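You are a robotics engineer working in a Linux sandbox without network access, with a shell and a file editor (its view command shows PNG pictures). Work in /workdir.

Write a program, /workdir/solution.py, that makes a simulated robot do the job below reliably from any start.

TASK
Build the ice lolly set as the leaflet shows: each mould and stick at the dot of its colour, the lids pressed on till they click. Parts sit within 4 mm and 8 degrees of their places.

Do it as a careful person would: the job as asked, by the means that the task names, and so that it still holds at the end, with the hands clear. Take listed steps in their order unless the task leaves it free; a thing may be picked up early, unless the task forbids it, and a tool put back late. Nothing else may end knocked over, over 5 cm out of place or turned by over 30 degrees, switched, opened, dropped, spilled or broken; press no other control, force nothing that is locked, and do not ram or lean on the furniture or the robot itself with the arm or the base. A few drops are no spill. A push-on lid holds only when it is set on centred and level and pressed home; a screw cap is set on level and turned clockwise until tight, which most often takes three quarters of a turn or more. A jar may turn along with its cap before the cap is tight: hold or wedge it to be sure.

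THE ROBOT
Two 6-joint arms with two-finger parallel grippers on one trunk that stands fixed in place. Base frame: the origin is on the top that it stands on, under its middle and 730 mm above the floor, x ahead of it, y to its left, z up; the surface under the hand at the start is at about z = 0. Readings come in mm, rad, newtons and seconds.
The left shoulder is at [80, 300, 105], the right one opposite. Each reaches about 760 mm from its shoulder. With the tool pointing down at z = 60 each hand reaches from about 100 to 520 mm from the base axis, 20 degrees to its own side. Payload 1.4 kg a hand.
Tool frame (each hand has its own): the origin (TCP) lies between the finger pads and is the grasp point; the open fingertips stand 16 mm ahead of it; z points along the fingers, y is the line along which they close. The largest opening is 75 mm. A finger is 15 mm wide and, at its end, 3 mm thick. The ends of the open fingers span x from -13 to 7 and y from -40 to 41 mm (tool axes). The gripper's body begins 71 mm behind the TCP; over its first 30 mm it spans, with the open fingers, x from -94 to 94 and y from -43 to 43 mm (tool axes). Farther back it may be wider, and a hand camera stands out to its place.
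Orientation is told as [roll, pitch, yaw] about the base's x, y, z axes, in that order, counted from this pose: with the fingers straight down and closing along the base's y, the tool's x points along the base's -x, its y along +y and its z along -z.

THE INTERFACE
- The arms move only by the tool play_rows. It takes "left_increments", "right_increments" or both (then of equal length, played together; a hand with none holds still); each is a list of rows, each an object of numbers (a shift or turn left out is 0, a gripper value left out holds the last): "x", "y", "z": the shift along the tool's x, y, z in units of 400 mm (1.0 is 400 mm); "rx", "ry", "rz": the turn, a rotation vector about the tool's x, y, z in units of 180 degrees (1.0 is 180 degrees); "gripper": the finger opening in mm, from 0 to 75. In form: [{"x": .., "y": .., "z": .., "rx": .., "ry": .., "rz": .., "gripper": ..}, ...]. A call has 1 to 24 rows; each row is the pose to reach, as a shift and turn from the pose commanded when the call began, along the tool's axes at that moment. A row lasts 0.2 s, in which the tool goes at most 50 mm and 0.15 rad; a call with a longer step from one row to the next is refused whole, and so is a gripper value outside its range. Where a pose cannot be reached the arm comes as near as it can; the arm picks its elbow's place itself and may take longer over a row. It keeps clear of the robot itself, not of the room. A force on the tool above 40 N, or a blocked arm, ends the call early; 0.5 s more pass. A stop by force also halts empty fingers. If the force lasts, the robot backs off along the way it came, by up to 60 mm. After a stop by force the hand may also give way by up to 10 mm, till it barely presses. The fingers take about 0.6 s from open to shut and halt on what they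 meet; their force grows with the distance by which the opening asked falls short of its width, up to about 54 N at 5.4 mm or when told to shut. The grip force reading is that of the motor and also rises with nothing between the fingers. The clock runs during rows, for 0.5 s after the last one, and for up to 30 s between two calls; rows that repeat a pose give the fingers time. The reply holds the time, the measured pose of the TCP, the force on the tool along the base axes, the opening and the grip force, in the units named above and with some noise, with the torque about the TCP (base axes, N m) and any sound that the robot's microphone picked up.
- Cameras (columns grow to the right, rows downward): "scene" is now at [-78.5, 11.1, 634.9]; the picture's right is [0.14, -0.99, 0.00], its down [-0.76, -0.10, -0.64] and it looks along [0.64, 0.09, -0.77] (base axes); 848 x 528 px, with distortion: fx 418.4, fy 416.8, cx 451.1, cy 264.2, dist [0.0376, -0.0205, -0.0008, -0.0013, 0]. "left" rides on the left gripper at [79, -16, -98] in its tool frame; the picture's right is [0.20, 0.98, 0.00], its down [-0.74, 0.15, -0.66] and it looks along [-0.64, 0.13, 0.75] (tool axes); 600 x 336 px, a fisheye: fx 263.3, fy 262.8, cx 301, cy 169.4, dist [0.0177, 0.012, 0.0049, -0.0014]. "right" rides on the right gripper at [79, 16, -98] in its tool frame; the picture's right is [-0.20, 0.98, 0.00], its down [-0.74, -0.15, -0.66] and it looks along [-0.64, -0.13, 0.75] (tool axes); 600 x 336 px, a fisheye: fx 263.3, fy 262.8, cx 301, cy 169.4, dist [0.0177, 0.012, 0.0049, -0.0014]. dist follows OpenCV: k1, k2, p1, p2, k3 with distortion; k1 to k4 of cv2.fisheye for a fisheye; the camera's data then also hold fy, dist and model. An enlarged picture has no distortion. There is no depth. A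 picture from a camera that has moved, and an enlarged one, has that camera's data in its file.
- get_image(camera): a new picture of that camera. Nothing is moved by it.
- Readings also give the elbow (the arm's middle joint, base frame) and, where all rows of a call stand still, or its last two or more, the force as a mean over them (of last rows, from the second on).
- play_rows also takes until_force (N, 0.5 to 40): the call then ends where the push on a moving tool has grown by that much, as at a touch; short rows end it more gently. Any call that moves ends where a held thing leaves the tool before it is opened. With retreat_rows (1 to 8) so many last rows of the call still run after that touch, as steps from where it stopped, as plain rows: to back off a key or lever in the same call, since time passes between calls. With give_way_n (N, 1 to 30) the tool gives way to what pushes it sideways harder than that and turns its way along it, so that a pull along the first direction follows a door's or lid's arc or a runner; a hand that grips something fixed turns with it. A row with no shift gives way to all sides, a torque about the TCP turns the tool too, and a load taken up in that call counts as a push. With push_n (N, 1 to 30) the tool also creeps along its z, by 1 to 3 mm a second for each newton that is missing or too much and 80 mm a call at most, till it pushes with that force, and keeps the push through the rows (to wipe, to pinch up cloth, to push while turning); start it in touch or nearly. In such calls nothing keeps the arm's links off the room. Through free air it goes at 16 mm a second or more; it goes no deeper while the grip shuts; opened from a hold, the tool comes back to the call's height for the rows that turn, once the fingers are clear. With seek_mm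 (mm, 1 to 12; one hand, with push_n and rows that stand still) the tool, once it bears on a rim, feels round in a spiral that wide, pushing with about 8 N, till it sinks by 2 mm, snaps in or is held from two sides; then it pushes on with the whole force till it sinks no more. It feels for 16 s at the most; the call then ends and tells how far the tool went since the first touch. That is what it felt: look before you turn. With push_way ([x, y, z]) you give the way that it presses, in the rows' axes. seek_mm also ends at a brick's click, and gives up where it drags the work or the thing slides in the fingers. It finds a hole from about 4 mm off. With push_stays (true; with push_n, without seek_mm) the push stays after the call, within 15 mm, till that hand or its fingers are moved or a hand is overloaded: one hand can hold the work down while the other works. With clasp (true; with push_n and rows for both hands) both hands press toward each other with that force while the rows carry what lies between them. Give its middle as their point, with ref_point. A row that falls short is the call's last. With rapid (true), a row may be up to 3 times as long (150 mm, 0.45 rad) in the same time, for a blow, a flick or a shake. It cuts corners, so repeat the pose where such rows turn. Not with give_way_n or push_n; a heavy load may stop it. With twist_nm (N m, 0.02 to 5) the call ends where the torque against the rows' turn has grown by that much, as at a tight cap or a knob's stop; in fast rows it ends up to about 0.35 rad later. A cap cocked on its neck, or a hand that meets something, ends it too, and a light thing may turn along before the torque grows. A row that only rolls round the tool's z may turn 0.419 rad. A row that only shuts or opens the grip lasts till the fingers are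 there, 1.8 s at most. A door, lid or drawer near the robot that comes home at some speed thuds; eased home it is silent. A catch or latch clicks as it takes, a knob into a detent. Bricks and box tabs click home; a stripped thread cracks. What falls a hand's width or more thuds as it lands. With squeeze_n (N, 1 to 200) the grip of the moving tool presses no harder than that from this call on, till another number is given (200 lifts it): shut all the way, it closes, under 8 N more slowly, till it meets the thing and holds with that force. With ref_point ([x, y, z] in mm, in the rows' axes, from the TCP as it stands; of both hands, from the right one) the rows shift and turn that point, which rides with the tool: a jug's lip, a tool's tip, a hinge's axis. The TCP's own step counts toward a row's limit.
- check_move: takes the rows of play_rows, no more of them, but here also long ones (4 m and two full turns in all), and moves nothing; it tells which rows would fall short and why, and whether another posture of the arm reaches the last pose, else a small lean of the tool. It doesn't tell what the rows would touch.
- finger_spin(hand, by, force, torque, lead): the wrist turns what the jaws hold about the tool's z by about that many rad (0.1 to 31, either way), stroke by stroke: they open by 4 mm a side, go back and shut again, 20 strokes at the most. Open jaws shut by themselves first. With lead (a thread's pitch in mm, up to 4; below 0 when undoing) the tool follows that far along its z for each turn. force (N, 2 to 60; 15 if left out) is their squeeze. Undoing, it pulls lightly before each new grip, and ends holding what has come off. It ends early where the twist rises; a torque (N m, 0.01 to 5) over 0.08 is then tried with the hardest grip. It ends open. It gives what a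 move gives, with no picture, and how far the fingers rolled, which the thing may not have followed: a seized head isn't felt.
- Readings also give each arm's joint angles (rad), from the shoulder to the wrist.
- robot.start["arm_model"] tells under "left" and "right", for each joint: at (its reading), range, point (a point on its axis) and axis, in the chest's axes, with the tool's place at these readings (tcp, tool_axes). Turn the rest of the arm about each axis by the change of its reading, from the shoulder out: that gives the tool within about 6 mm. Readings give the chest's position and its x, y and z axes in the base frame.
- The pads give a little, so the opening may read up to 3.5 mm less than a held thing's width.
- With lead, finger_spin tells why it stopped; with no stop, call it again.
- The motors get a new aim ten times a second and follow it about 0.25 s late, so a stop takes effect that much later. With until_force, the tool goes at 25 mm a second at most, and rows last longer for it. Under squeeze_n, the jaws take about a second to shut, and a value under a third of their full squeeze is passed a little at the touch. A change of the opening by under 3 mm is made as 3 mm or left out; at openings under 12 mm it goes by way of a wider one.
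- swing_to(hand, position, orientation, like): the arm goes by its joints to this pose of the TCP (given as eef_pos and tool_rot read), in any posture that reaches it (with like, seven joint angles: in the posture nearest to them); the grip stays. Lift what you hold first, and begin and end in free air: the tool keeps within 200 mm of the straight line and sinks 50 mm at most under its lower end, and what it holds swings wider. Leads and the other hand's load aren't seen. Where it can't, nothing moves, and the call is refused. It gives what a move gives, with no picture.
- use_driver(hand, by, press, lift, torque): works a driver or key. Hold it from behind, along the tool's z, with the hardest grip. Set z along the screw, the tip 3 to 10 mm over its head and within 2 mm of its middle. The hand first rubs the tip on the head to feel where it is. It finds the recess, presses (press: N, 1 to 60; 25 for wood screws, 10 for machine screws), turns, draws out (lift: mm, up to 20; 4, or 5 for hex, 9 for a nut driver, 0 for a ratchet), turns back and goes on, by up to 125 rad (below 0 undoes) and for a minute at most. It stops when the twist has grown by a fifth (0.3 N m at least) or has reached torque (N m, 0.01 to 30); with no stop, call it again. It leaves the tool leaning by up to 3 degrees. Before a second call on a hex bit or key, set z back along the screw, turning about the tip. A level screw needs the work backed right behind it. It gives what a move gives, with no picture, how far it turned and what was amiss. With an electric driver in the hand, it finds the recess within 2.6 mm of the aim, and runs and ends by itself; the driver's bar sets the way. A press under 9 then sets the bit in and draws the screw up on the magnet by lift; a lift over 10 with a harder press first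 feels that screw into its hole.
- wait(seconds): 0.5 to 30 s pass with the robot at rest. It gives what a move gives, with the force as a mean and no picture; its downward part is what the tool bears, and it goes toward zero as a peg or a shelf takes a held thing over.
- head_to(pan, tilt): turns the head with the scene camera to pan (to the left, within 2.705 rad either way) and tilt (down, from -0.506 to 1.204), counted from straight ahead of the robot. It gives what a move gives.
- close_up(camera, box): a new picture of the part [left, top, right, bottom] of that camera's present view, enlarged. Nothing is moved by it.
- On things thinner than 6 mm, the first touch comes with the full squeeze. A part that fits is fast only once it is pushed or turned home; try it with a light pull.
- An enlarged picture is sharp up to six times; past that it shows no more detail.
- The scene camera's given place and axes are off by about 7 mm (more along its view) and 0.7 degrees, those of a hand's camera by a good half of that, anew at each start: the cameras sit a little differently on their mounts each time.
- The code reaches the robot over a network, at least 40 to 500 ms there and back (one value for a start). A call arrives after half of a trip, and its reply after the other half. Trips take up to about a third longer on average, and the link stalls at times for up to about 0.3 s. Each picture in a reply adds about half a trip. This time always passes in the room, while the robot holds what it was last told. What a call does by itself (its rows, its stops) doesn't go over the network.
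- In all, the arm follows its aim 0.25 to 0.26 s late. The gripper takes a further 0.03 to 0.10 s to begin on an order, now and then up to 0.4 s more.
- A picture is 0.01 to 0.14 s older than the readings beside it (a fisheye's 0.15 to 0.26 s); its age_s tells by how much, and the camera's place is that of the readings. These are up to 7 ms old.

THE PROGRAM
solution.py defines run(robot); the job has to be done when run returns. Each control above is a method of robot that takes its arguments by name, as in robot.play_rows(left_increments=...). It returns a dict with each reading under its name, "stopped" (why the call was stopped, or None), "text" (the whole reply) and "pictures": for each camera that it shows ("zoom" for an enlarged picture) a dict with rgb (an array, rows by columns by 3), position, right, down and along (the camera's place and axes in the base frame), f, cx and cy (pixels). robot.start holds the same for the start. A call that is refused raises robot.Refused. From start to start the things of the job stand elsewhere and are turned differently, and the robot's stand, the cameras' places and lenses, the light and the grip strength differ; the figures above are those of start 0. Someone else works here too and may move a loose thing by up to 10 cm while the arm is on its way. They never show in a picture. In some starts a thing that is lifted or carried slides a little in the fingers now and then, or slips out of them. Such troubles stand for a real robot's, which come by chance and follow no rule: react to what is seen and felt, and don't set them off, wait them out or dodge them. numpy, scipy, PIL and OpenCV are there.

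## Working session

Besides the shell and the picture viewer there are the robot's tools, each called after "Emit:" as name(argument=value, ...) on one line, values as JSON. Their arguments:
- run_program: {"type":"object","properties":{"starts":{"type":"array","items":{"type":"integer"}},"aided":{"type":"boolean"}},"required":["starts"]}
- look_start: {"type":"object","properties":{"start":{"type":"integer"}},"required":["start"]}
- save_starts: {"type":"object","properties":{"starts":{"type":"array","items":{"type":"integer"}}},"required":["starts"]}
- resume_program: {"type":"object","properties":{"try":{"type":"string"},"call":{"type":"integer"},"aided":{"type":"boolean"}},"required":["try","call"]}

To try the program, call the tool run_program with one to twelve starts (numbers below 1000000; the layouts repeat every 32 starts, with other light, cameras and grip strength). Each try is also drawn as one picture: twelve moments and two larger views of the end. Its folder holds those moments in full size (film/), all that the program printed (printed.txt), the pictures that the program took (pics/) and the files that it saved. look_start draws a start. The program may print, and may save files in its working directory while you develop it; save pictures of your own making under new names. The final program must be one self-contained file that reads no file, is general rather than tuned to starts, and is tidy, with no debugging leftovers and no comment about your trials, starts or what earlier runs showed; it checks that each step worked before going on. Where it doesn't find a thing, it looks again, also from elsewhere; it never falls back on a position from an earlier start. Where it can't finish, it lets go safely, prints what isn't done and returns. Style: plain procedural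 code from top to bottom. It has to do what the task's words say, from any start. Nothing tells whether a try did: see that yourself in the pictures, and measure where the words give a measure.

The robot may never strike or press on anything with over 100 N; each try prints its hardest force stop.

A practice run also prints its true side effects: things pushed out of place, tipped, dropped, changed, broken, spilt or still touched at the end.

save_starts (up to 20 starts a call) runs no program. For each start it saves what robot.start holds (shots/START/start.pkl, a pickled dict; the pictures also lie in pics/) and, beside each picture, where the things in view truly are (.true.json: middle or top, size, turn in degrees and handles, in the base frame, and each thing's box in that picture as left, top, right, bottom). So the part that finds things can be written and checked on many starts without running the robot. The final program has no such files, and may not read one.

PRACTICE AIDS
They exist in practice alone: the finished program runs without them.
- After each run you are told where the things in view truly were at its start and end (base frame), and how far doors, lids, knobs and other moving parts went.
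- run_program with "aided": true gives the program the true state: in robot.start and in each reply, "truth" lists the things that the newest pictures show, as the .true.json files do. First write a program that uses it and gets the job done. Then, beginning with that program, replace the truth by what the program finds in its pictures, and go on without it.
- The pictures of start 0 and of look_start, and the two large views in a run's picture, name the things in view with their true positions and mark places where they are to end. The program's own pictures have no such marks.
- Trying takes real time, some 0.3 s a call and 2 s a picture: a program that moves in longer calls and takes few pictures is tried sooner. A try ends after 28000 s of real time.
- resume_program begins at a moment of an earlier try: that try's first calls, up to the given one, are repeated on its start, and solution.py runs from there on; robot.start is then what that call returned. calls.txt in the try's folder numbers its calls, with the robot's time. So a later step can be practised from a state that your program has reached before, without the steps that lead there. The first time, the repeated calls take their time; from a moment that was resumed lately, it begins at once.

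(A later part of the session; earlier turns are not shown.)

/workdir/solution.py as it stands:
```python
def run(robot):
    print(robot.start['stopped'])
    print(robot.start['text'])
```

```bash
cd /workdir; tail -30 src/p8*.py; cat src/p3*.py; cat dev/debug.py; cat dev/b.sh
```

```text
def finish(job):
    """Takes the hands clear, and tells what is not done."""
    if job.base is not None:
        for _ in range(3):
            try:
                holder = clear_hands(job)
                if holder is not None:
                    put_down(job, holder)
                    park(job, holder)
                break
            except Stuck as why:
                print("The hands are not yet clear:", why)
    left = [f"{item.colour} {item.kind}" for item in loose_parts(job)]
    left += [f"{colour} {kind} (not found)" for colour in WANTED for kind in missing(job, colour)]
    print("Not in place: " + ", ".join(left) if left else "The set is built.")


def run(robot):
    job = Record(robot=robot, arms={hand: new_arm(robot.start, hand) for hand in SIDE}, white={}, lenses={},
                 scene_mount=np.eye(4), room=[thing("table", T=UPRIGHT), thing("trunk", T=UPRIGHT)], fixtures=[],
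                 parts=[], base=None, dots=None, clicks=0, failures=0, random=np.random.default_rng(0))
    try:
        prepare(job)
        build(job)
    except Stuck as why:
        print("Giving up:", why)
    finish(job)


# ---------------------------------------------------------------- the arms

SIDE = {"left": 1, "right": -1}
FINGERS_DOWN = spin(Y, np.pi)
# Joints here: shoulder yaw, shoulder pitch, elbow, wrist pitch, wrist swing, wrist roll.
JOINT_AXES = np.array([Z, Y, Y, Y, X, Z])
JOINT_PLACES = [pose((60, 0, 105)), pose((20, 0, 0)), pose((0, 0, 264), -Y * np.pi / 2),
                pose((245, 0, 60), -Y * np.pi / 2), pose((0, 0, -74)), pose()]
TOOL_PLACE = pose((-44, 0, -166.3), Y * np.pi)
JOINT_LOW = np.array([-2.0, -1.2, 0.45, -1.535, -1.4, -2.059])
JOINT_HIGH = np.array([2.0, 2.059, 2.7, 1.535, 1.4, 2.059])
STIFFNESS = np.array([80, 80, 80, 10, 10, 10.0])                  # N m a rad
PLAY = np.array([0.14, 0.03, 0.02, 0.04, 0.08, 0.05]) * DEG       # how far a link trails its motor
SAG = np.array([0, 0.05, 0.05, 0.35, 0.5, 0]) * DEG               # its bend for each N m of weight
FRICTION = np.array([0.25, 0.2, 0.15, 0.44, 0.5, 0.36]) * DEG     # how far a motor trails its command,
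DRAG = np.array([0, 0.072, 0.068, 0.1, 0.1, 0]) * DEG             # and how much farther for each N m of weight
GUARDED = np.array([(-47, 0, -48, 85), (87, 0, -111, 38), (0, 0, 0, 25.0)])     # balls round the hand
LINK_MASSES = [(1, 1.2, (0, 0, 132)), (2, 1.0, (130, 0, 55)), (3, 0.45, (20, 0, -60)), (4, 0.4, (0, 0, -20)),
               (5, 0.6, (0, 0, -80))]


def link_poses(q, hand):
    """The poses of the six links and of the tool; q may hold many postures."""
    T, links = pose(Y * 300 * SIDE[hand]), []
    for k in range(6):
        T = T @ JOINT_PLACES[k] @ spin(JOINT_AXES[k], q[..., k])
        links.append(T)
    return np.stack(links + [T @ TOOL_PLACE], -3)


def tool_pose(q, hand):
    return link_poses(q, hand)[..., 6, :, :]


def joints_for(T, hand):
    """The joint angles that put the tool at T; out of reach, the elbow's lies beyond its range."""
    wrist = T @ inv(TOOL_PLACE)
    place = wrist[..., :3, 3] - JOINT_PLACES[0][:3, 3] - Y * 300 * SIDE[hand]
    yaw = heading(place)
    M = spin(Z, -yaw) @ wrist
    pitch = np.arctan2(M[..., 0, 2], M[..., 2, 2])
    out, up = norm(place[..., :2], axis=-1) - 20 + 74 * np.sin(pitch), place[..., 2] + 74 * np.cos(pitch)
    forearm = np.hypot(245, 60)
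    cosine = (out ** 2 + up ** 2 - 264 ** 2 - forearm ** 2) / (2 * 264 * forearm)
    bend = np.arccos(np.clip(cosine, -1, 1))
    shoulder = np.arctan2(out, up) - np.arctan2(forearm * np.sin(bend), 264 + forearm * np.cos(bend))
    elbow = bend + np.arctan2(60, 245) - np.maximum(cosine - 1, 0)
    return np.stack([yaw, shoulder, elbow, (pitch - shoulder - elbow) % (2 * np.pi) - np.pi,
                     np.arcsin(np.clip(-M[..., 1, 2], -1, 1)), np.arctan2(M[..., 1, 0], M[..., 1, 1])], -1)


def joint_room(q):
    """How far the joints are from their nearest end."""
    return np.minimum(q - JOINT_LOW, JOINT_HIGH - q).min(-1)


def body_room(q):
    """How far the hand is from where the robot halts it, short of its own shoulder and upper arm, or the wrist from
    the shoulder's upright axis, beyond which the arm turns over."""
    links = link_poses(q, "left")
    gaps = [(inv(links[..., 0, :, :]) @ links[..., 5, :, :])[..., 0, 3] - 10]
    for k, low, high, radius in ((0, -105, -26, 66), (1, 0, 264, 30)):
        balls = placed(inv(links[..., k, :, :]) @ links[..., 6, :, :], GUARDED)
        balls[..., 2] -= np.clip(balls[..., 2], low, high)
        gaps.append((norm(balls[..., :3], axis=-1) - balls[..., 3] - radius).min(-1))
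    return np.min(gaps, 0)


def room_at(q):
    """How far the arm can go on from this posture, in rad."""
    return np.minimum(joint_room(q), body_room(q) / 150)


def joint_torques(links, point, force):
    """The torques (N m) that a force at a point gives about the six joints."""
    axes = np.einsum("jab,jb->ja", links[:6, :3, :3], JOINT_AXES)
    return (np.cross(point - links[:6, :3, 3], force) * axes).sum(1) / 1000


def weight_torques(q, hand):
    links = link_poses(q, hand)
    return sum(joint_torques(links, carry(links[k], at), -9.81 * mass * Z) * (np.arange(6) <= k)
               for k, mass, at in LINK_MASSES)


def sag_at(q, hand):
    return SAG * weight_torques(q, hand)


def link_angles(arm, T):
    """The angles at which the links truly stand when the tool is at T."""
    return joints_for(inv(arm.fix) @ T, arm.hand)


def motor_angles(arm, angles):
    """The readings at which the links stand at these angles, apart from the joints' play."""
    return angles - arm.zero - sag_at(angles, arm.hand)


def note_tool(arm, read):
    """Takes in a reading of the tool's pose, and works out where the arm truly is."""
    q = joints_for(read, arm.hand)
    arm.trail = np.clip(arm.trail - (q - arm.q), -PLAY, PLAY)
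    arm.q = q
    arm.angles = q + arm.zero + arm.trail + sag_at(q, arm.hand)
    arm.T = arm.fix @ tool_pose(arm.angles, arm.hand)
    if arm.held is not None:
        arm.held.T = arm.T @ arm.grasp


def read_tool(reply, hand):
    roll, pitch, yaw = reply[hand + "_tool_rot"]
    return pose(reply[hand + "_eef_pos"], Z * yaw) @ spin(Y, pitch) @ spin(X, roll) @ FINGERS_DOWN


def camera_pose(picture):
    u, _, v = np.linalg.svd(np.array([picture["right"], picture["down"], picture["along"]]).T)
    out = pose(picture["position"])
    out[:3, :3] = u @ v
    return out


def new_arm(start, hand):
    read = read_tool(start, hand)
    q, mount = joints_for(read, hand), inv(read) @ camera_pose(start["pictures"][hand])
    return Record(hand=hand, q=q, angles=q, command=q, T=read, opening=start[hand + "_opening"], zero=np.zeros(6),
                  trail=np.zeros(6), bias=np.zeros(6), stand=np.eye(4), fix=np.eye(4), told_mount=mount, mount=mount,
                  doubt=30, astray=False, held=None, grasp=None, width=0)


def leaning(place, yaw, tilt):
    """The tool at a place, its fingers leaning by tilt toward the heading yaw, the camera behind."""
    return pose(place, Z * yaw) @ spin(Y, -tilt) @ FINGERS_DOWN


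def finger_shape(side):
    """A wedge whose pad lies at y = 0. Its sections: z, how far back it reaches along x, its thickness."""
    sections = [(-70, -96, 26), (-50, -96, 24), (-40, -66, 19), (-26, -46, 13), (-12, -31, 7), (-3, -22, 5),
                (5, -14, 4), (11, -8, 3.5), (16, -3, 3)]
    boxes = [(low[0], high[0], 7 - (low[1] + high[1]) / 2, low[2], 3.5 + (low[1] + high[1]) / 4, side * low[2] / 2)
             for low, high in zip(sections, sections[1:])]
    rings = [square(z, 9 - back, thick + 1, ((7 + back) / 2, side * thick / 2)) for z, back, thick in sections]
    return shape(boxes, [loft(rings)])


for _side in (1, -1):
    SHAPES["finger", _side] = finger_shape(_side)
    SHAPES["palm", _side] = shape([(-89, -63, 102, 86, -44, 0), (-109, -85, 24, 32, -82, 0), (-200, -88, 60, 60, -43, 0),
                                   (-126, -110, 100, 16, 30, -10 * _side), (-127, -95, 31, 31, 87, -17 * _side)])
SHAPES["wrist"] = shape([(-106, -40, 130, 64, 34, 0), (-45, 35, 76, 85)])
SHAPES["forearm"] = shape([(20, 100, 300, 80, 120, 0)])
SHAPES["upper arm"] = shape([(0, 300, 66, 86)])


def hand_parts(arm, tool, opening):
    fingers = [thing(("finger", side), T=tool @ slide(Y, side * opening / 2)) for side in (1, -1)]
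    return fingers + [thing(("palm", SIDE[arm.hand]), T=tool)]


def arm_parts(arm, links, opening):
    """The arm's parts as things, from the fingers up; links may hold many postures."""
    limbs = [thing(kind, T=links[..., k, :, :]) for k, kind in ((3, "wrist"), (2, "forearm"), (1, "upper arm"))]
    return hand_parts(arm, links[..., 6, :, :], opening) + limbs


def parts_now(arm):
    return arm_parts(arm, arm.fix @ link_poses(arm.angles, arm.hand), arm.opening)




# ======== development hooks
import pickle as _pk, os as _os, time as _tm, copy as _cp, traceback as _tb, json as _js
np.set_printoptions(precision=1, suppress=True, linewidth=200)
_CFG = _js.loads('''CFGTEXT''')
_LOG = open('log.txt', 'w', buffering=1)
_G = Record(n=0, t=0, job=None, t0=_tm.time(), k=0, pics=[])
_print = print
def _p(*a): _print(f'[{_G.n} {_G.t:.0f}s {_tm.time()-_G.t0:.0f}r]', *a, file=_LOG)
class _Robot:
    def __init__(s, r): s.r = r; s.start = r.start; s.Refused = r.Refused
    def __getattr__(s, name):
        f = getattr(s.r, name)
        def call(**k):
            out = f(**k); _G.n += 1; _G.t = out.get('t', _G.t); _G.last = out
            if name in ('close_up', 'get_image'): _G.pics = _G.pics[-1:] + [out['pictures']]
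            if name == 'play_rows':
                extra = [l for l in out['text'].split('\n') if not l.startswith(('left_', 'right_', 't:', 'chest', 'head'))]
                extra = [l for l in extra if l.strip() and not l.startswith(('stops so far', 'hardest'))]
                if 'heard' in out['text'] and _CFG.get('keys'): _p(list(out))
                extra = [l for l in extra if 'joints allow' not in l]
                if (extra and _CFG.get('text')) or out['stopped'] or any(w in out['text'] for w in ('sound', 'short', 'click', 'thud', 'leant', 'heard')): _p('   TEXT', extra)
            return out
        return call
def _say(t): return f"{t.colour} {t.kind} {middle_of(t)} yaw {np.degrees(heading(t.T[:3,1]))-90:.1f} tilt {np.degrees(np.arccos(np.clip(t.T[2,2],-1,1))):.1f} m {getattr(t,'match',0):.2f}/{getattr(t,'seen',0):.0f}"
def _six(v): return np.r_[v[:3], np.degrees(v[3:])]
def _overlay(view, things, scene):
    im = (255 * np.clip(view.image / np.percentile(view.image, 99.5), 0, 1) ** .75).astype(np.uint8)[..., ::-1].copy()
    for t in things:
        for u, v in edge_points(view, t, scene, 6).uv: cv2.circle(im, (int(u * 16), int(v * 16)), 13, (255, 0, 255) if t.colour != 'purple' else (0, 255, 0), -1, cv2.LINE_AA, 4)
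    return cv2.resize(im, (im.shape[1] * 500 // im.shape[0], 500), interpolation=cv2.INTER_AREA)
def _shot(views, things, scene, tag):
    _os.makedirs('dbg', exist_ok=True)
    cv2.imwrite(f'dbg/{_G.n:04d}_{tag}.jpg', np.hstack([_overlay(v, things, scene) for v in views]), [1, 88])
def _wrap(name):
    def deco(new):
        old = globals()[name]; globals()[name] = lambda *a, **k: new(old, *a, **k)
    return deco
def _slim(v):
    v = _cp.copy(v); v.image = np.float16(v.image); return v
@_wrap('look')
def _(old, job, arm, points, targets, freedoms, *a):
    T0, g0, fix0 = arm.T, arm.grasp, arm.fix
    pre = _pk.dumps((_bare(job), arm.hand, points, targets, freedoms, a)) if _CFG.get('keep') else 0
    views = old(job, arm, points, targets, freedoms, *a)
    who = _tb.extract_stack()[-3].name
    _p('  look', who, 'hand', _six(offset(pose(T0[:3, 3]), arm.T @ inv(T0))), '|', *[_six(f.moved) for f in freedoms[:2]], '|', *[f'{t.kind} {t.match:.2f}/{t.seen:.0f}' for t in targets])
    _shot(views, targets, everything(job), who)
    _pk.dump((_G.n, who, arm.hand, targets[0].kind, arm.q, arm.trail, fix0, arm.fix, arm.T, arm.grasp), open('looks.pkl', 'ab'))
    if _CFG.get('keep'): _pk.dump((pre, _G.pics[-2:], who), open(f'dbg/{_G.n:04d}.pkl', 'wb'))
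    return views
@_wrap('find_stand')
def _(old, job):
    T = job.base.T; r = old(job); _p('  stand', _six(offset(T, job.base.T @ inv(T))), f'{job.base.match:.2f}'); return r
@_wrap('fit_arm')
def _(old, job, arm, s):
    before = _six(offset(job.base.T, s[-1][1] @ inv(arm.T @ arm.mount))); old(job, arm, s)
    _p('  cal', arm.hand, len(s), f'm {job.base.match:.2f} pred', before, 'after', _six(offset(job.base.T, s[-1][1] @ inv(arm.T @ arm.mount))))
@_wrap('calibrate')
def _(old, job, arm):
    if _CFG.get('survey'):
        _save(job, 'job_0.pkl'); v = wide_view(job, 'scene'); _shot([v], job.parts + [job.base], everything(job), 'survey'); raise SystemError('done')
    r = old(job, arm); _p('calibrated', arm.hand, 'zero', np.degrees(arm.zero), 'mount', _six(offset(np.eye(4), inv(arm.told_mount) @ arm.mount)), 'stand', _six(offset(job.base.T, arm.stand))); return r
@_wrap('settle')
def _(old, job, arm, T, *a):
    n = _G.n; left = old(job, arm, T, *a)
    _p('    settle', a, 'x', _G.n - n, f'z {T[2,3]:.1f} left', left, f'{np.degrees(gap_between(arm.T,T)[1]):.1f}deg F', np.array(_G.last[arm.hand + '_force'])); return left
@_wrap('reach')
def _(old, job, arm, T, *a, **k):
    P = arm.T[:3, 3]; old(job, arm, T, *a, **k)
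    if _CFG.get('reach'): _p('      reach', T[:3, 3] - P, 'err', T[:3, 3] - arm.T[:3, 3], f'{np.degrees(gap_between(arm.T,T)[1]):.1f}deg bias', np.round(np.degrees(arm.bias) * 100))
@_wrap('route')
def _(old, job, arm, *a):
    way, gaps = old(job, arm, *a); _p('    route', arm.hand, len(way), f'gaps {gaps[0]:.0f} {gaps.min():.0f} {gaps[-1]:.0f}', way[-1]); return way, gaps
@_wrap('set_fingers')
def _(old, job, arm, *a):
    old(job, arm, *a); _p('    fingers', *a, '->', arm.opening, _G.last[arm.hand + '_grip_force'])
@_wrap('press')
def _(old, job, arm, f):
    z = arm.T[:3, 3].copy(); old(job, arm, f); _p('    press', f, 'moved', arm.T[:3, 3] - z, 'high', arm.held and round(arm.held.T[2, 3] - 81, 1), 'clicks', job.clicks)
@_wrap('survey')
def _(old, job, *a):
    n = len(job.parts); old(job, *a)
    _p('survey', a, 'missing', [(c, missing(job, c)) for c in WANTED if missing(job, c)])
    for t in job.parts[n:]: _p('   ', _say(t))
@_wrap('choose')
def _(old, job, seats):
    plan = old(job, seats)
    if hasattr(plan, 'shift'): _p('PLAN DRAG', _say(plan.item), plan.arm.hand, plan.cost, plan.shift[:2, 3], (plan.item.T @ plan.touch)[:3, 2] * 100); return plan
    T = plan.item.T @ plan.grip.coming
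    _p('PLAN', _say(plan.item), 'x', plan.x, plan.arm.hand, f'cost {plan.cost:.1f} skew {np.degrees(gap_between(plan.grip.tool, plan.grip.coming)[1]):.0f} tilt {np.degrees(np.arccos(-T[2,2])):.0f}', [f'{g.width:.0f} {g.tool[:3, 3]} {g.tool[:3, 2]}' for g in [plan.grip] + ([plan.second] if plan.meeting is not None else [])], 'meet' if plan.meeting is not None else '')
    return plan
@_wrap('place')
def _(old, job, arm, x):
    item = arm.held
    try: old(job, arm, x)
    finally: _p('PLACED' if item.seat is not None else 'FAILED', _say(item), 'off', carry(inv(drawn_pose(job, item.kind, x)), middle_of(item)) - item.shape.middle)
def print(*a): _p('PRINT', *a); _print(*a)
@_wrap('forget')
def _(old, job, item):
    _p('FORGET', _tb.extract_stack()[-3].name, _say(item)); old(job, item)
def _bare(job):
    j = _cp.copy(job); j.robot = None; j.lenses = {c: Record(lens=v.lens, image=np.zeros(v.image.shape[:2] + (0,))) for c, v in job.lenses.items()}
    return j
def _save(job, name): _pk.dump(_bare(job), open(name, 'wb'))
@_wrap('take_stock')
def _(old, job):
    _G.job = job; _save(job, f'job_{_G.n}.pkl')
    if (empty_seats(job) or [[0]])[0][0] == _CFG.get('until') or _G.k >= _CFG.get('seats', 99): raise SystemError('done')
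    _G.k += 1; old(job)
def _load(name):
    job = _pk.load(open(name, 'rb'))
    for t in job.room + everything(job): t.shape = SHAPES[t.kind]; t.__dict__.setdefault('shifts', 0)
    for a in job.arms.values(): a.__dict__.setdefault('astray', False)
    if hasattr(job, 'scene_fix'): job.scene_mount = inv(inv(job.scene_fix) @ job.scene_T) @ job.scene_T
    return job
_run = run
def run(robot):
    robot = _Robot(robot)
    try:
        if _CFG.get('resume'):
            job = _load(_CFG['resume']); job.robot = robot; _G.n = int(_CFG['resume'].split('_')[-1][:-4])
            if _CFG.get('exp'): exec(open(_CFG['exp']).read(), globals()); experiment(job)
            else: build(job); finish(job)
        else: _run(robot)
    except SystemError: pass
    except Exception: print(_tb.format_exc()[-700:])
    finally:
        _p('END', _tb.format_exc()[-1500:])
        if _G.job: print('seated', sum(t.seat is not None for t in _G.job.parts), 'calls', _G.n, f'real {_tm.time()-_G.t0:.0f}')
#!/bin/bash
cd /workdir; echo "${1:-{\}}" > dev/cfg.json; python3 - <<'P'
import glob,ast
s=''.join(open(f).read() for f in sorted(glob.glob('src/p*.py')))+open('dev/debug.py').read().replace('CFGTEXT',open('dev/cfg.json').read().strip())
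ast.parse(s); open('solution.py','w').write(s)
P
cat dev/cfg.json
```

```bash
cd /workdir; cat src/p1*.py; cat src/p2*.py
```

```text
"""Builds the ice lolly set: end frames, deck, moulds, lids, sticks and filler, in the leaflet's order.

Every thing has a small shape model whose edges are fitted to the pictures. The stand's base also
serves to calibrate the scene camera and both arms. Lengths are in mm, angles in rad, and a pose is
a 4 x 4 matrix in the robot's base frame.
"""
from contextlib import suppress
from itertools import product
from types import SimpleNamespace as Record

import cv2
import numpy as np
from numpy.linalg import inv, norm
from scipy.optimize import least_squares

# ---------------------------------------------------------------- poses

DEG = np.pi / 180
X, Y, Z = np.eye(3)


def pose(place=(0, 0, 0), turn=(0, 0, 0)):
    """The pose at this place, turned by this rotation vector."""
    out = np.eye(4)
    out[:3, :3] = cv2.Rodrigues(np.array(turn, float))[0]
    out[:3, 3] = place
    return out


def spin(axis, angle):
    """The turn about an axis; for many angles, many turns."""
    cross = np.zeros((4, 4))
    cross[:3, :3] = np.cross(np.eye(3), axis)
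    angle = np.asarray(angle, float)[..., None, None]
    return np.eye(4) + np.sin(angle) * cross + (1 - np.cos(angle)) * (cross @ cross)


def slide(axis, distance):
    """The shift along an axis; for many distances, many shifts."""
    return np.eye(4) + np.asarray(distance, float)[..., None, None] * (pose(axis) - np.eye(4))


def raised(T, height):
    return slide(Z, height) @ T


def turn_of(T):
    """The rotation vector of a pose."""
    return cv2.Rodrigues(np.ascontiguousarray(T[:3, :3]))[0].ravel()


def carry(T, points):
    return np.asarray(points, float) @ T[:3, :3].T + T[:3, 3]


def placed(T, balls):
    """Balls (x, y, z, radius) carried to a pose, or to each of many."""
    places = balls[:, :3] @ np.swapaxes(T[..., :3, :3], -1, -2) + T[..., None, :3, 3]
    return np.concatenate([places, np.broadcast_to(balls[:, 3:], places.shape[:-1] + (1,))], -1)


def unit(v):
    return v / (norm(v, axis=-1, keepdims=True) + 1e-12)


def nudge(frame, step):
    """The motion that shifts and turns by the six numbers of step, along the axes of frame."""
    return frame @ pose(step[:3], step[3:]) @ inv(frame)


def offset(frame, motion):
    """The six numbers of a motion along the axes of frame: the inverse of nudge."""
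    local = inv(frame) @ motion @ frame
    return np.r_[local[:3, 3], turn_of(local)]


def blend(A, B, share):
    """The pose at this share of the straight way from A to B."""
    out = A @ pose(turn=turn_of(inv(A) @ B) * share)
    out[:3, 3] = A[:3, 3] + (B[:3, 3] - A[:3, 3]) * share
    return out


def gap_between(A, B):
    """Distance and angle between two poses."""
    return norm(A[:3, 3] - B[:3, 3]), norm(turn_of(inv(A) @ B))


def heading(v):
    return np.arctan2(v[..., 1], v[..., 0])


def spread(shift, rise, tilt, yaw):
    """How far a pose may be off: sideways and up in mm, in tilt and yaw in degrees."""
    return np.array([shift, shift, rise, tilt * DEG, tilt * DEG, yaw * DEG])


# ---------------------------------------------------------------- shapes

def oblong(z, width, length, radius=0.0, at=(0, 0), steps=3):
    """A level ring of points: a rectangle with rounded corners."""
    points = []
    for k, (sx, sy) in enumerate([(1, 1), (-1, 1), (-1, -1), (1, -1)]):
        for a in (k + np.arange(steps + 1) / max(steps, 1)) * np.pi / 2:
            points.append([at[0] + sx * (width / 2 - radius) + radius * np.cos(a),
                           at[1] + sy * (length / 2 - radius) + radius * np.sin(a), z])
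    return np.array(points)


def square(z, width, length, at=(0, 0)):
    return oblong(z, width, length, 0, at, 0)


def circle(z, diameter, at=(0, 0), count=24):
    a = np.arange(count) * 2 * np.pi / count
    return np.stack([at[0] + diameter / 2 * np.cos(a), at[1] + diameter / 2 * np.sin(a), np.full(count, z)], 1)


def loft(rings, first=-Z, last=Z, caps=(True, True)):
    """A skin over rings, as edges (both ends, normals to the left and right) and triangles.

    first and last are the normals of the faces that adjoin the first and the last ring.
    """
    here = np.array(rings, float)
    onward = np.roll(here, -1, 1)
    count = here.shape[1]
    sides = unit(np.cross(onward[1:] - here[:-1], here[1:] - onward[:-1]))
    normals = np.concatenate([np.tile(first, (1, count, 1)), sides, np.tile(last, (1, count, 1))])
    edges = [np.stack([here, onward, normals[1:], normals[:-1]], 2),
             np.stack([here[:-1], here[1:], np.roll(sides, 1, 1), sides], 2)]
    faces = [np.stack([here[:-1], onward[:-1], onward[1:]], 2), np.stack([here[:-1], onward[1:], here[1:]], 2)]
    for capped, ring in zip(caps, (here[0][::-1], here[-1])):
        if capped:
            faces.append(np.stack([np.tile(ring[0], (count - 2, 1)), ring[1:-1], ring[2:]], 1))
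    return np.concatenate([e.reshape(-1, 4, 3) for e in edges]), np.concatenate([f.reshape(-1, 3, 3) for f in faces])


def boss(rings):
    """A hollow wall that stands on a level face."""
    return loft(rings, first=Z, caps=(False, False))


def block(low, high, width, length, x=0, y=0):
    return loft([square(low, width, length, (x, y)), square(high, width, length, (x, y))])


def filling(box):
    """A block that hides what lies behind it, but has no edges to look for."""
    edges, faces = block(*box)
    return edges[:0], faces


def balls_in(middle, half):
    """Balls (x, y, z, radius) that fill a box."""
    radius = half.min()
    counts = np.ceil(2 * (half - radius) / max(1.6 * radius, 9)).astype(int) + 1
    grid = np.meshgrid(*[np.linspace(radius - h, h - radius, min(n, 24)) for h, n in zip(half, counts)])
    return np.c_[np.stack(grid, -1).reshape(-1, 3) + middle, np.full(grid[0].size, max(radius, 1.3 * radius - 3.6))]


def shape(boxes, solids=None, trims=()):
    """Boxes (low, high, width, length, x, y) to keep clear of, and the skins that pictures show.

    The solids make the silhouette; the trims add detail to them.
    """
    solids = solids or [filling(box) for box in boxes]
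    boxes = np.array([(tuple(box) + (0, 0))[:6] for box in boxes], float)
    middles, halves = np.c_[boxes[:, 4:], boxes[:, :2].mean(1)], np.c_[boxes[:, 2:4], boxes[:, 1] - boxes[:, 0]] / 2
    edges, faces = (np.concatenate(column) for column in zip(*solids, *trims))
    lumps = [np.unique(skin[1].reshape(-1, 3), axis=0) for skin in solids]
    low, high = (middles - halves).min(0), (middles + halves).max(0)
    return Record(edges=edges, faces=faces, lumps=lumps, corners=np.concatenate(lumps), middle=(low + high) / 2,
                  half=(high - low) / 2, radius=norm(high - low) / 2, box_middles=middles, box_halves=halves,
                  balls=np.concatenate([balls_in(*box) for box in zip(middles, halves)]))


SEATS = [-100, -60, -20, 20, 60]     # along the base: the five moulds' rims, with the dots before them
SOCKETS = [-132, 132]
FILLER_SEAT = 102
DOT_ROW, PLATE, SHOULDER = -33, 12, 50
TRAY, RAILS, HOLDER, HOLDER_PITCH = 9, 21, 35, 54


def base_shape():
    arc = np.linspace(0.05, np.pi / 2, 4)
    edge = [(2.8 * (1 - np.cos(a)), 2.8 * np.sin(a)) for a in arc]
    edge += [(PLATE - z, r) for z, r in edge[::-1]]
    rim = [(PLATE, 25.7, 42.1, 3.6), (18, 25.7, 42.1, 3.6), (18, 23.5, 39.8, 2), (16, 19.6, 36, 0.5),
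           (PLATE, 19.6, 36, 0.5)]
    socket = [(PLATE, 16.7, 64.7, 4.5), (26, 16.7, 64.7, 4.5), (26, 11.5, 59.5, 1.5), (24.5, 8.55, 56.55, 0.3),
              (PLATE, 8.55, 56.55, 0.3)]
    return shape([(0, PLATE, 296, 90), (PLATE, 18, 186, 42, -20, 0)] + [(PLATE, 26, 17, 65, x, 0) for x in SOCKETS],
                 [loft([oblong(z, 290.4 + 2 * r, 84.4 + 2 * r, r) for z, r in edge])],
                 [boss([oblong(*ring, (x, 0), 2) for ring in profile])
                  for profile, places in ((rim, SEATS), (socket, SOCKETS)) for x in places])


def deck_shape():
    holes = sorted([(x, 23.4, 41.5) for x in SEATS] + [(x, 9.5, 25.4) for x in SOCKETS] + [(FILLER_SEAT, 17.2, 17.2)])
    ends = [-143] + [x + side * width / 2 for x, width, _ in holes for side in (-1, 1)] + [143]
    boxes = [(0, 6, b - a, 56, (a + b) / 2, 0) for a, b in zip(ends[::2], ends[1::2])]
    boxes += [(0, 6, width, 28 - length / 2, x, side * (14 + length / 4))
              for x, width, length in holes for side in (-1, 1)]
    walls = [loft([square(z, width, length, (x, 0)) for z in (6, 0)], Z, -Z, (False, False))
             for x, width, length in holes]
    return shape(boxes, trims=walls + [loft([square(z, 286, 56) for z in (0, 6)], caps=(False, False))])


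def rounded(*rings):
    return loft([oblong(*ring) for ring in rings])


def turned(*rings):
    return loft([circle(*ring) for ring in rings])


SHAPES = {
    "base": base_shape(),
    "deck": deck_shape(),
    "frame": shape([(0, SHOULDER, 8, 56), (SHOULDER, 68, 8, 24)],
                   [block(0, SHOULDER, 8, 56),
                    loft([square(SHOULDER, 8, 24), square(65, 8, 24), square(68, 4.2, 20.2)], Z, caps=(False, True))]),
    "mould": shape([(0, 20, 19, 36), (20, 75, 22, 40)],
                   [rounded((0, 16, 33, 4), (44, 22, 40, 4.7), (75, 22, 40, 4.7), (75, 17.5, 35.5, 2.8),
                            (40, 17.5, 35.5, 2.8))]),
    "lid": shape([(0, 6, 17, 35), (6, 15, 28, 48)],
                 [rounded((6, 28, 48, 5), (15, 28, 48, 5), (15, 8, 16, 0.3), (13, 4.6, 12.6, 0.2), (6.5, 4.6, 12.6, 0.2)),
                  rounded((5.5, 4.6, 12.6, 0.2), (0, 4.6, 12.6, 0.2), (0, 15, 33, 2), (2, 17, 35, 2.5), (6, 17, 35, 2.5))]),
    "stick": shape([(0, 60, 4, 12), (60, 98, 10, 24)],
                   [rounded((0, 2, 6, 0.9), (5, 3.9, 12, 1.1), (60, 3.9, 12, 1.1)),
                    rounded((60, 10, 22, 3), (67, 10, 24, 3), (90, 10, 24, 3), (98, 8, 18, 3))]),
    "filler": shape([(0, 34, 16, 16), (34, 46, 28, 28), (46, 64, 38, 24), (46, 64, 24, 38)],
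                    [turned((0, 12.4), (12, 16), (34, 16)),
                     turned((34, 24), (52, 38), (64, 38), (64, 34), (52, 34), (38, 20))]),
    "dot": shape([(0, 0.1, 12, 12)], [loft([circle(0, 12, count=12)])]),
    # The tray of the sticks and moulds, from the middle stick's foot, and that of the deck, from the deck's.
    "stick tray": shape([(-TRAY, 0, 270, 220, 0, -5)]
                        + [(0, HOLDER, 11.5, 19.5, HOLDER_PITCH * k, 0) for k in range(-2, 3)]
                        + [(0, 12, 27, 44, HOLDER_PITCH * k, 74) for k in range(-2, 3)],
                        [rounded(*[(z, *size, (HOLDER_PITCH * k, y), 2) for z in (0, height)]) for k in range(-2, 3)
                         for size, y, height in (((11, 19, 3), 0, 35.5), ((27, 44, 4), 74, 12))]),
    "deck tray": shape([(-21, -12, 270, 180, 0, -50), (-12, 0, 10, 66, -76, 0), (-12, 0, 10, 66, 76, 0),
                        (-12, -2, 14.5, 64, 30, -96), (-12, -2, 14.5, 64, 95, -96), (-12, 15, 27, 27, -66, -97)]),
    "leaflet": shape([(0, 303, 80, 424, 40, 0)], [block(0, 300, 2, 420, 1, 0)]),
    "wall": shape([(0, 1500, 200, 3000, 100, 0)]),
    "table": shape([(-100, 0, 3000, 3000)]),
    "trunk": shape([(0, 30, 110, 110), (0, 800, 70, 70, -20, 0), (0, 150, 100, 100, 60, 300), (0, 150, 100, 100, 60, -300)]),
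}


def thing(kind, colour=None, T=None):
    return Record(kind=kind, colour=colour, shape=SHAPES[kind], T=T, sunk=-1, seat=None, shifts=0, match=0, seen=0, support=0)


def middle_of(item):
    return carry(item.T, item.shape.middle)


def corners_of(item):
    return carry(item.T, item.shape.corners)


# For each kind of part, in the leaflet's order: the ways it can rest and which of them are steady, the
# turns that leave it looking the same, the level of its foot in the stand, how deep it goes into its
# seat and into a holder, the kind that it is set into, and where it can be held (place, line of the
# fingers, width), the best first.
UPRIGHT, HALF_TURN, UPSIDE_DOWN = np.eye(4), spin(Z, np.pi), spin(Y, np.pi)
ON_FACE, ON_EDGE = spin(Y, np.pi / 2), spin(X, np.pi / 2)
KINDS = {
    "frame": Record(rests=[UPRIGHT, ON_FACE, ON_EDGE], steady=[0, 1], same=[UPRIGHT, HALF_TURN],
                    level=PLATE, depth=14, sunk=10, host=None,
                    holds=[((0, 0, 58), Y, 24), ((0, 0, 57), X, 8), ((0, 0, 42), Y, 56), ((0, 0, 42), X, 8),
                           ((0, 0, 14), Y, 56), ((0, 0, 14), X, 8)]),
    "deck": Record(rests=[UPRIGHT, ON_EDGE], steady=[0], same=[UPRIGHT, pose((0, 0, 6), X * np.pi)],
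                   level=PLATE + SHOULDER, depth=18, sunk=-1, host="frame",
                   holds=[((0, 0, 3), X, 16.6), ((0, 0, 3), Y, 56), ((-50, 0, 3), Y, 56), ((50, 0, 3), Y, 56)]),
    "mould": Record(rests=[UPRIGHT, spin(Y, 87 * DEG), spin(X, 86 * DEG), UPSIDE_DOWN], steady=[0, 1, 2, 3],
                    same=[UPRIGHT, HALF_TURN], level=PLATE, depth=56, sunk=12, host="deck",
                    holds=[((0, 0, z), line, min(width, foot + z / 7)) for z in (68, 57, 46, 35, 24, 13)
                           for line, width, foot in ((Y, 40, 33), (X, 22, 16))]),
    "lid": Record(rests=[UPRIGHT, UPSIDE_DOWN, ON_FACE], steady=[0, 1], same=[UPRIGHT, HALF_TURN],
                  level=81, depth=6, sunk=-1, host="mould",
                  holds=[((0, 0, 10.5), Y, 48), ((0, 0, 10.5), X, 28), ((0, 0, 7.5), Z, 15)]),
    "stick": Record(rests=[UPRIGHT, spin(Y, 87.5 * DEG), spin(X, 85 * DEG)], steady=[1], same=[UPRIGHT, HALF_TURN],
                    level=36, depth=60, sunk=38, host="lid",
                    holds=[((0, 0, 81), Y, 24), ((0, 0, 81), X, 10), ((0, 0, 42), Y, 12), ((0, 0, 42), X, 4)]),
    "filler": Record(rests=[UPRIGHT, spin(Y, 77 * DEG), UPSIDE_DOWN], steady=[1, 2],
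                     same=list(spin(Z, np.arange(18) * 20 * DEG)), level=34, depth=34, sunk=-1, host="deck",
                     holds=[((0, 0, z), spin(Z, a)[:3, 0], width) for z, width in ((58, 38), (23, 16))
                            for a in np.arange(6) * 30 * DEG]),
}
```

```bash
cd /workdir; ls runs/052_start129 | head -50; awk -F'[][ ]' '$2>=380 && $2<=470' runs/052_start129/log.txt | cut -c1-220
```

```text
calls.txt
dbg
film
film.png
job_113.pkl
job_1233.pkl
job_1265.pkl
job_141.pkl
job_170.pkl
job_209.pkl
job_245.pkl
job_284.pkl
job_317.pkl
job_366.pkl
job_443.pkl
job_476.pkl
job_512.pkl
job_546.pkl
job_593.pkl
job_612.pkl
job_631.pkl
job_650.pkl
job_746.pkl
job_755.pkl
job_794.pkl
job_835.pkl
job_85.pkl
job_872.pkl
job_907.pkl
job_942.pkl
job_977.pkl
log.txt
looks.pkl
pics
printed.txt
solution.py
[380 583s 539r]   look see_held hand [1.1 1.1 0.1 0.  0.  0. ] | [-1.4  0.6 -0.4 -0.3  0.   0. ] | lid 0.92/130
[380 583s 539r]     route left 94 gaps 15 15 21 [-1.   0.4  1.3  1.4  0.1 -1.9]
[384 594s 549r]   stand [-0.1  0.1  0.  -0.  -0.   0. ] 0.24
[386 594s 552r]   look aim hand [ 0.3  0.7 -0.2 -0.4  0.3  0.3] | [ 0.1 -0.  -0.2 -0.  -0.  -0. ] [ 0.1  0.2  0.  -0.  -0.  -0.3] | lid 0.91/94 base 0.38/395 deck 0.96/643 mould 0.67/48 mould 0.62/149
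[387 598s 553r]     settle (2, 2) x 1 z 122.6 left [0.5 0.6 0.3] 0.3deg F [-0.1 -0.1  0.9]
[389 601s 554r]     settle (1.2, 3) x 2 z 113.6 left [0.7 0.1 0.6] 0.1deg F [ 3.  -4.2  0.6]
[391 601s 557r]   look aim hand [ 1.7  1.2 -0.9  0.1  0.3 -0.3] | [ 0.1  0.  -0.1 -0.  -0.1 -0. ] [ 0.1 -0.3  0.  -0.  -0.   0.2] | lid 0.97/99 base 0.37/402 deck 0.96/609 mould 0.43/28 mould 0.62/156
[392 604s 558r]     settle (0.6, 7) x 1 z 110.5 left [ 0.2 -0.4  1. ] 0.2deg F [ 0.   1.2 -0.6]
[395 608s 562r]     press 8 moved [-0.   0.6 -0.2] high 3.6 clicks 0
[397 614s 569r]     press 22 moved [ 1.2 -0.  -1.3] high 2.3 clicks 0
[399 621s 576r]     press 31 moved [-0.1 -0.1 -1. ] high 1.3 clicks 0
[401 629s 584r]     press 40 moved [ 16.9 -20.6 103.7] high 106.5 clicks 0
[404 633s 590r]   look aim hand [-0.6 -1.8  3.6  0.4 -0.7 -0.2] | [-0.6 -0.1 -1.1  0.3  6.4  0.1] [-0.2  0.  -0.  -0.  -0.   0.2] | lid 0.90/112 base 0.87/344 deck 0.89/1015 mould 0.91/195 mould 0.95/159
[406 644s 596r]     settle (2, 2) x 2 z 121.3 left [ -20.1   20.7 -123.4] 27.3deg F [-1.   1.3 -0.4]
[409 656s 604r]     settle (1.2, 3) x 3 z 112.3 left [ -23.2   22.2 -124.6] 27.4deg F [-1.3  3.4 -2.3]
[411 656s 606r]   look aim hand [ 1.5  0.8  1.  -0.   0.   0.2] | [-0.   0.   0.1  0.   0.  -0. ] [-0.  -0.2 -0.  -0.  -0.   0.1] | lid 0.99/86 base 0.88/279 deck 0.92/1089 mould 0.94/192 mould 0.93/162
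[416 676s 618r]    TEXT ['left hand out of reach, approached as far as the arm can: row 4 (row 4: joint 6 at its end (1 is at the shoulder); short by 10.0 mm and 0.035 rad)']
[416 676s 618r] FAILED white lid [352.9 -43.  316.9] yaw -252.4 tilt 48.0 m 0.99/86 off [ 16.7  -3.6 228.4]
[416 676s 618r] PRINT Trying again: the left arm was stopped: out of reach
[419 678s 622r]   look see_held hand [ 0.2  0.3  0.7  0.  -0.1 -0.2] | [-0.1  0.   0.2 -0.  -0.1 -0. ] | lid 1.00/79
[420 681s 623r]     route left 24 gaps 80 19 19 [-1.   0.5  1.2  1.4  0.  -2. ]
[423 684s 628r]   stand [-0.   0.1 -0.   0.  -0.   0. ] 0.25
[425 684s 631r]   look aim hand [ 0.6  1.1 -0.8 -0.4  0.6  0.1] | [ 0.1 -0.  -0.2 -0.  -0.1  0. ] [ 0.1  0.2  0.   0.   0.  -0.2] | lid 0.96/101 base 0.33/347 deck 0.95/747 mould 0.59/92 mould 0.65/195
[427 690s 633r]     settle (2, 2) x 2 z 121.4 left [-0.6  0.  -1.4] 0.1deg F [ 0.1 -1.6  0.5]
[428 691s 634r]     settle (1.2, 3) x 1 z 112.4 left [-0.6  0.2 -1.5] 0.1deg F [ 2.  -2.7  1.8]
[430 691s 637r]   look aim hand [ 1.3  1.9 -0.9 -0.1  0.2  0.3] | [ 0.1  0.  -0.1 -0.  -0.1 -0. ] [ 0.2 -0.1  0.   0.  -0.  -0. ] | lid 0.96/108 base 0.31/393 deck 0.96/687 mould 0.50/65 mould 0.65/178
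[434 698s 640r]     settle (0.6, 7) x 4 z 109.3 left [-0.2  0.4  0.4] 0.2deg F [ 2.4 -3.4  0.7]
[437 702s 645r]     press 8 moved [-0.3  0.1 -1.1] high -0.4 clicks 0
[438 706s 648r]    TEXT ['heard: snap']
[439 708s 649r]     press 22 moved [-1.2 -0.  -1.4] high -1.8 clicks 1
[440 709s 650r]     fingers 37.0 -> 37.1 0.1
[443 711s 654r]   look place hand [ 1.4 -0.   1.3 -0.1 -0.1 -0.2] | [ 0.2  0.5 -0.1 -0.5  0.8 -0.2] | lid 0.84/225 mould 0.58/60
[443 711s 654r] PLACED white lid [353.6 -25.8  88.4] yaw -259.3 tilt 0.9 m 0.84/225 off [-0.3  0.4 -0.1]
[445 711s 658r] PLAN white lid [352.4 256.9  16.5] yaw -0.5 tilt 0.0 m 0.98/221 x 20 left cost 2.5 skew 0 tilt 10 ['48 [-3.8  0.  21.2] [ 0.2  0.  -1. ]'] 
[445 711s 658r]     route left 83 gaps 39 18 18 [-0.1  0.   2.   1.   0.   0.1]
[448 724s 662r]     settle (3, 2) x 1 z 67.2 left [0.8 0.  0.2] 0.2deg F [ 1.7 -1.   2.5]
[450 724s 666r]   look come_to hand [-0.2 -1.9 -1.5 -0.   0.1  0. ] | [-0.3 -0.1  0.3  0.1 -0.1  0.1] | lid 0.99/407
[451 727s 667r]     settle (1.5, 3) x 1 z 54.5 left [ 0.5  0.6 -0.6] 0.1deg F [-0.3 -0.7  1.8]
[452 728s 667r]     settle (1.1, 4) x 1 z 30.5 left [ 0.6  0.6 -0.7] 0.2deg F [1.7 0.3 1.6]
[453 730s 668r]     fingers 0 45 -> 47.1 42.9
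[456 732s 673r]   look see_held hand [-0.3 -0.4  0.3  0.   0.   0. ] | [ 0.3  0.6  0.2 -0.4  0.3 -0.4] | lid 0.98/290
[456 732s 673r]     route left 44 gaps 21 21 21 [-0.8  0.4  1.3  1.3 -0.1 -0.6]
[459 738s 679r]   stand [-0.2  0.9 -0.  -0.   0.   0.3] 0.32
[461 738s 682r]   look aim hand [-1.5  0.3 -0.2  0.1 -0.4 -0.1] | [-0.2 -0.1  0.3 -0.1 -0.1 -0. ] [ 0.  -0.6  0.  -0.  -0.  -0.2] | lid 0.88/173 base 0.51/476 deck 0.98/865 mould 0.61/52 mould 0.90/115 mould 0.81/265 lid
[462 743s 684r]     settle (2, 2) x 1 z 122.5 left [-0.7 -0.2 -0.5] 0.2deg F [ 1.6 -1.9  1.8]
[463 744s 684r]     settle (1.2, 3) x 1 z 113.5 left [ 0.3 -0.7  0.3] 0.4deg F [ 3.8 -3.4  2.1]
[465 744s 688r]   look aim hand [-1.2  0.8 -1.4  0.3  0.1 -0.2] | [ 0. -0. -0.  0. -0. -0.] [-0.  -0.3  0.   0.  -0.   0. ] | lid 0.84/170 base 0.44/507 deck 0.98/849 mould 0.78/33 mould 0.85/87 mould 0.83/266 lid 0.78/1
[467 748s 689r]     settle (0.6, 7) x 2 z 110.5 left [-0.4  0.   0. ] 0.1deg F [-3.2  3.5 -3.3]
[470 753s 693r]     press 8 moved [ 0.1 -0.2 -0.3] high 1.2 clicks 1
```

```bash
cd /workdir; grep -h "press " runs/04[89]_*/log.txt runs/052_*/log.txt | awk '{print $5}' | sort -n | uniq -c; echo; grep "press 40" runs/04[0-9]_*/log.txt runs/05*/log.txt | cut -c1-200; echo; grep "press 31" runs/04[89]_*/log.txt runs/05*/log.txt | cut -c1-200 | head -80
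```

```text
     13 3
     60 4
    241 8
     17 13
    169 22
      6 31
      2 40

runs/048_start86/log.txt:[522 611s 638r]     press 40 moved [-0.1 -1.  -0.5] high -1.5 clicks 3
runs/052_start129/log.txt:[401 629s 584r]     press 40 moved [ 16.9 -20.6 103.7] high 106.5 clicks 0

runs/048_start84/log.txt:[422 464s 493r]     press 31 moved [-0.1 -0.9 -0.6] high 1.2 clicks 0
runs/048_start84/log.txt:[453 506s 537r]     press 31 moved [ 0.  -0.3 -0.4] high -0.7 clicks 0
runs/048_start86/log.txt:[519 601s 627r]     press 31 moved [-0.4 -1.3 -0.9] high -1.0 clicks 3
runs/048_start92/log.txt:[423 535s 540r]     press 31 moved [-0.5 -0.9 -0.6] high 1.7 clicks 1
runs/048_start93/log.txt:[513 616s 644r]     press 31 moved [-1.3 -3.1 -2.2] high -0.2 clicks 1
runs/052_start129/log.txt:[399 621s 576r]     press 31 moved [-0.1 -0.1 -1. ] high 1.3 clicks 0
```

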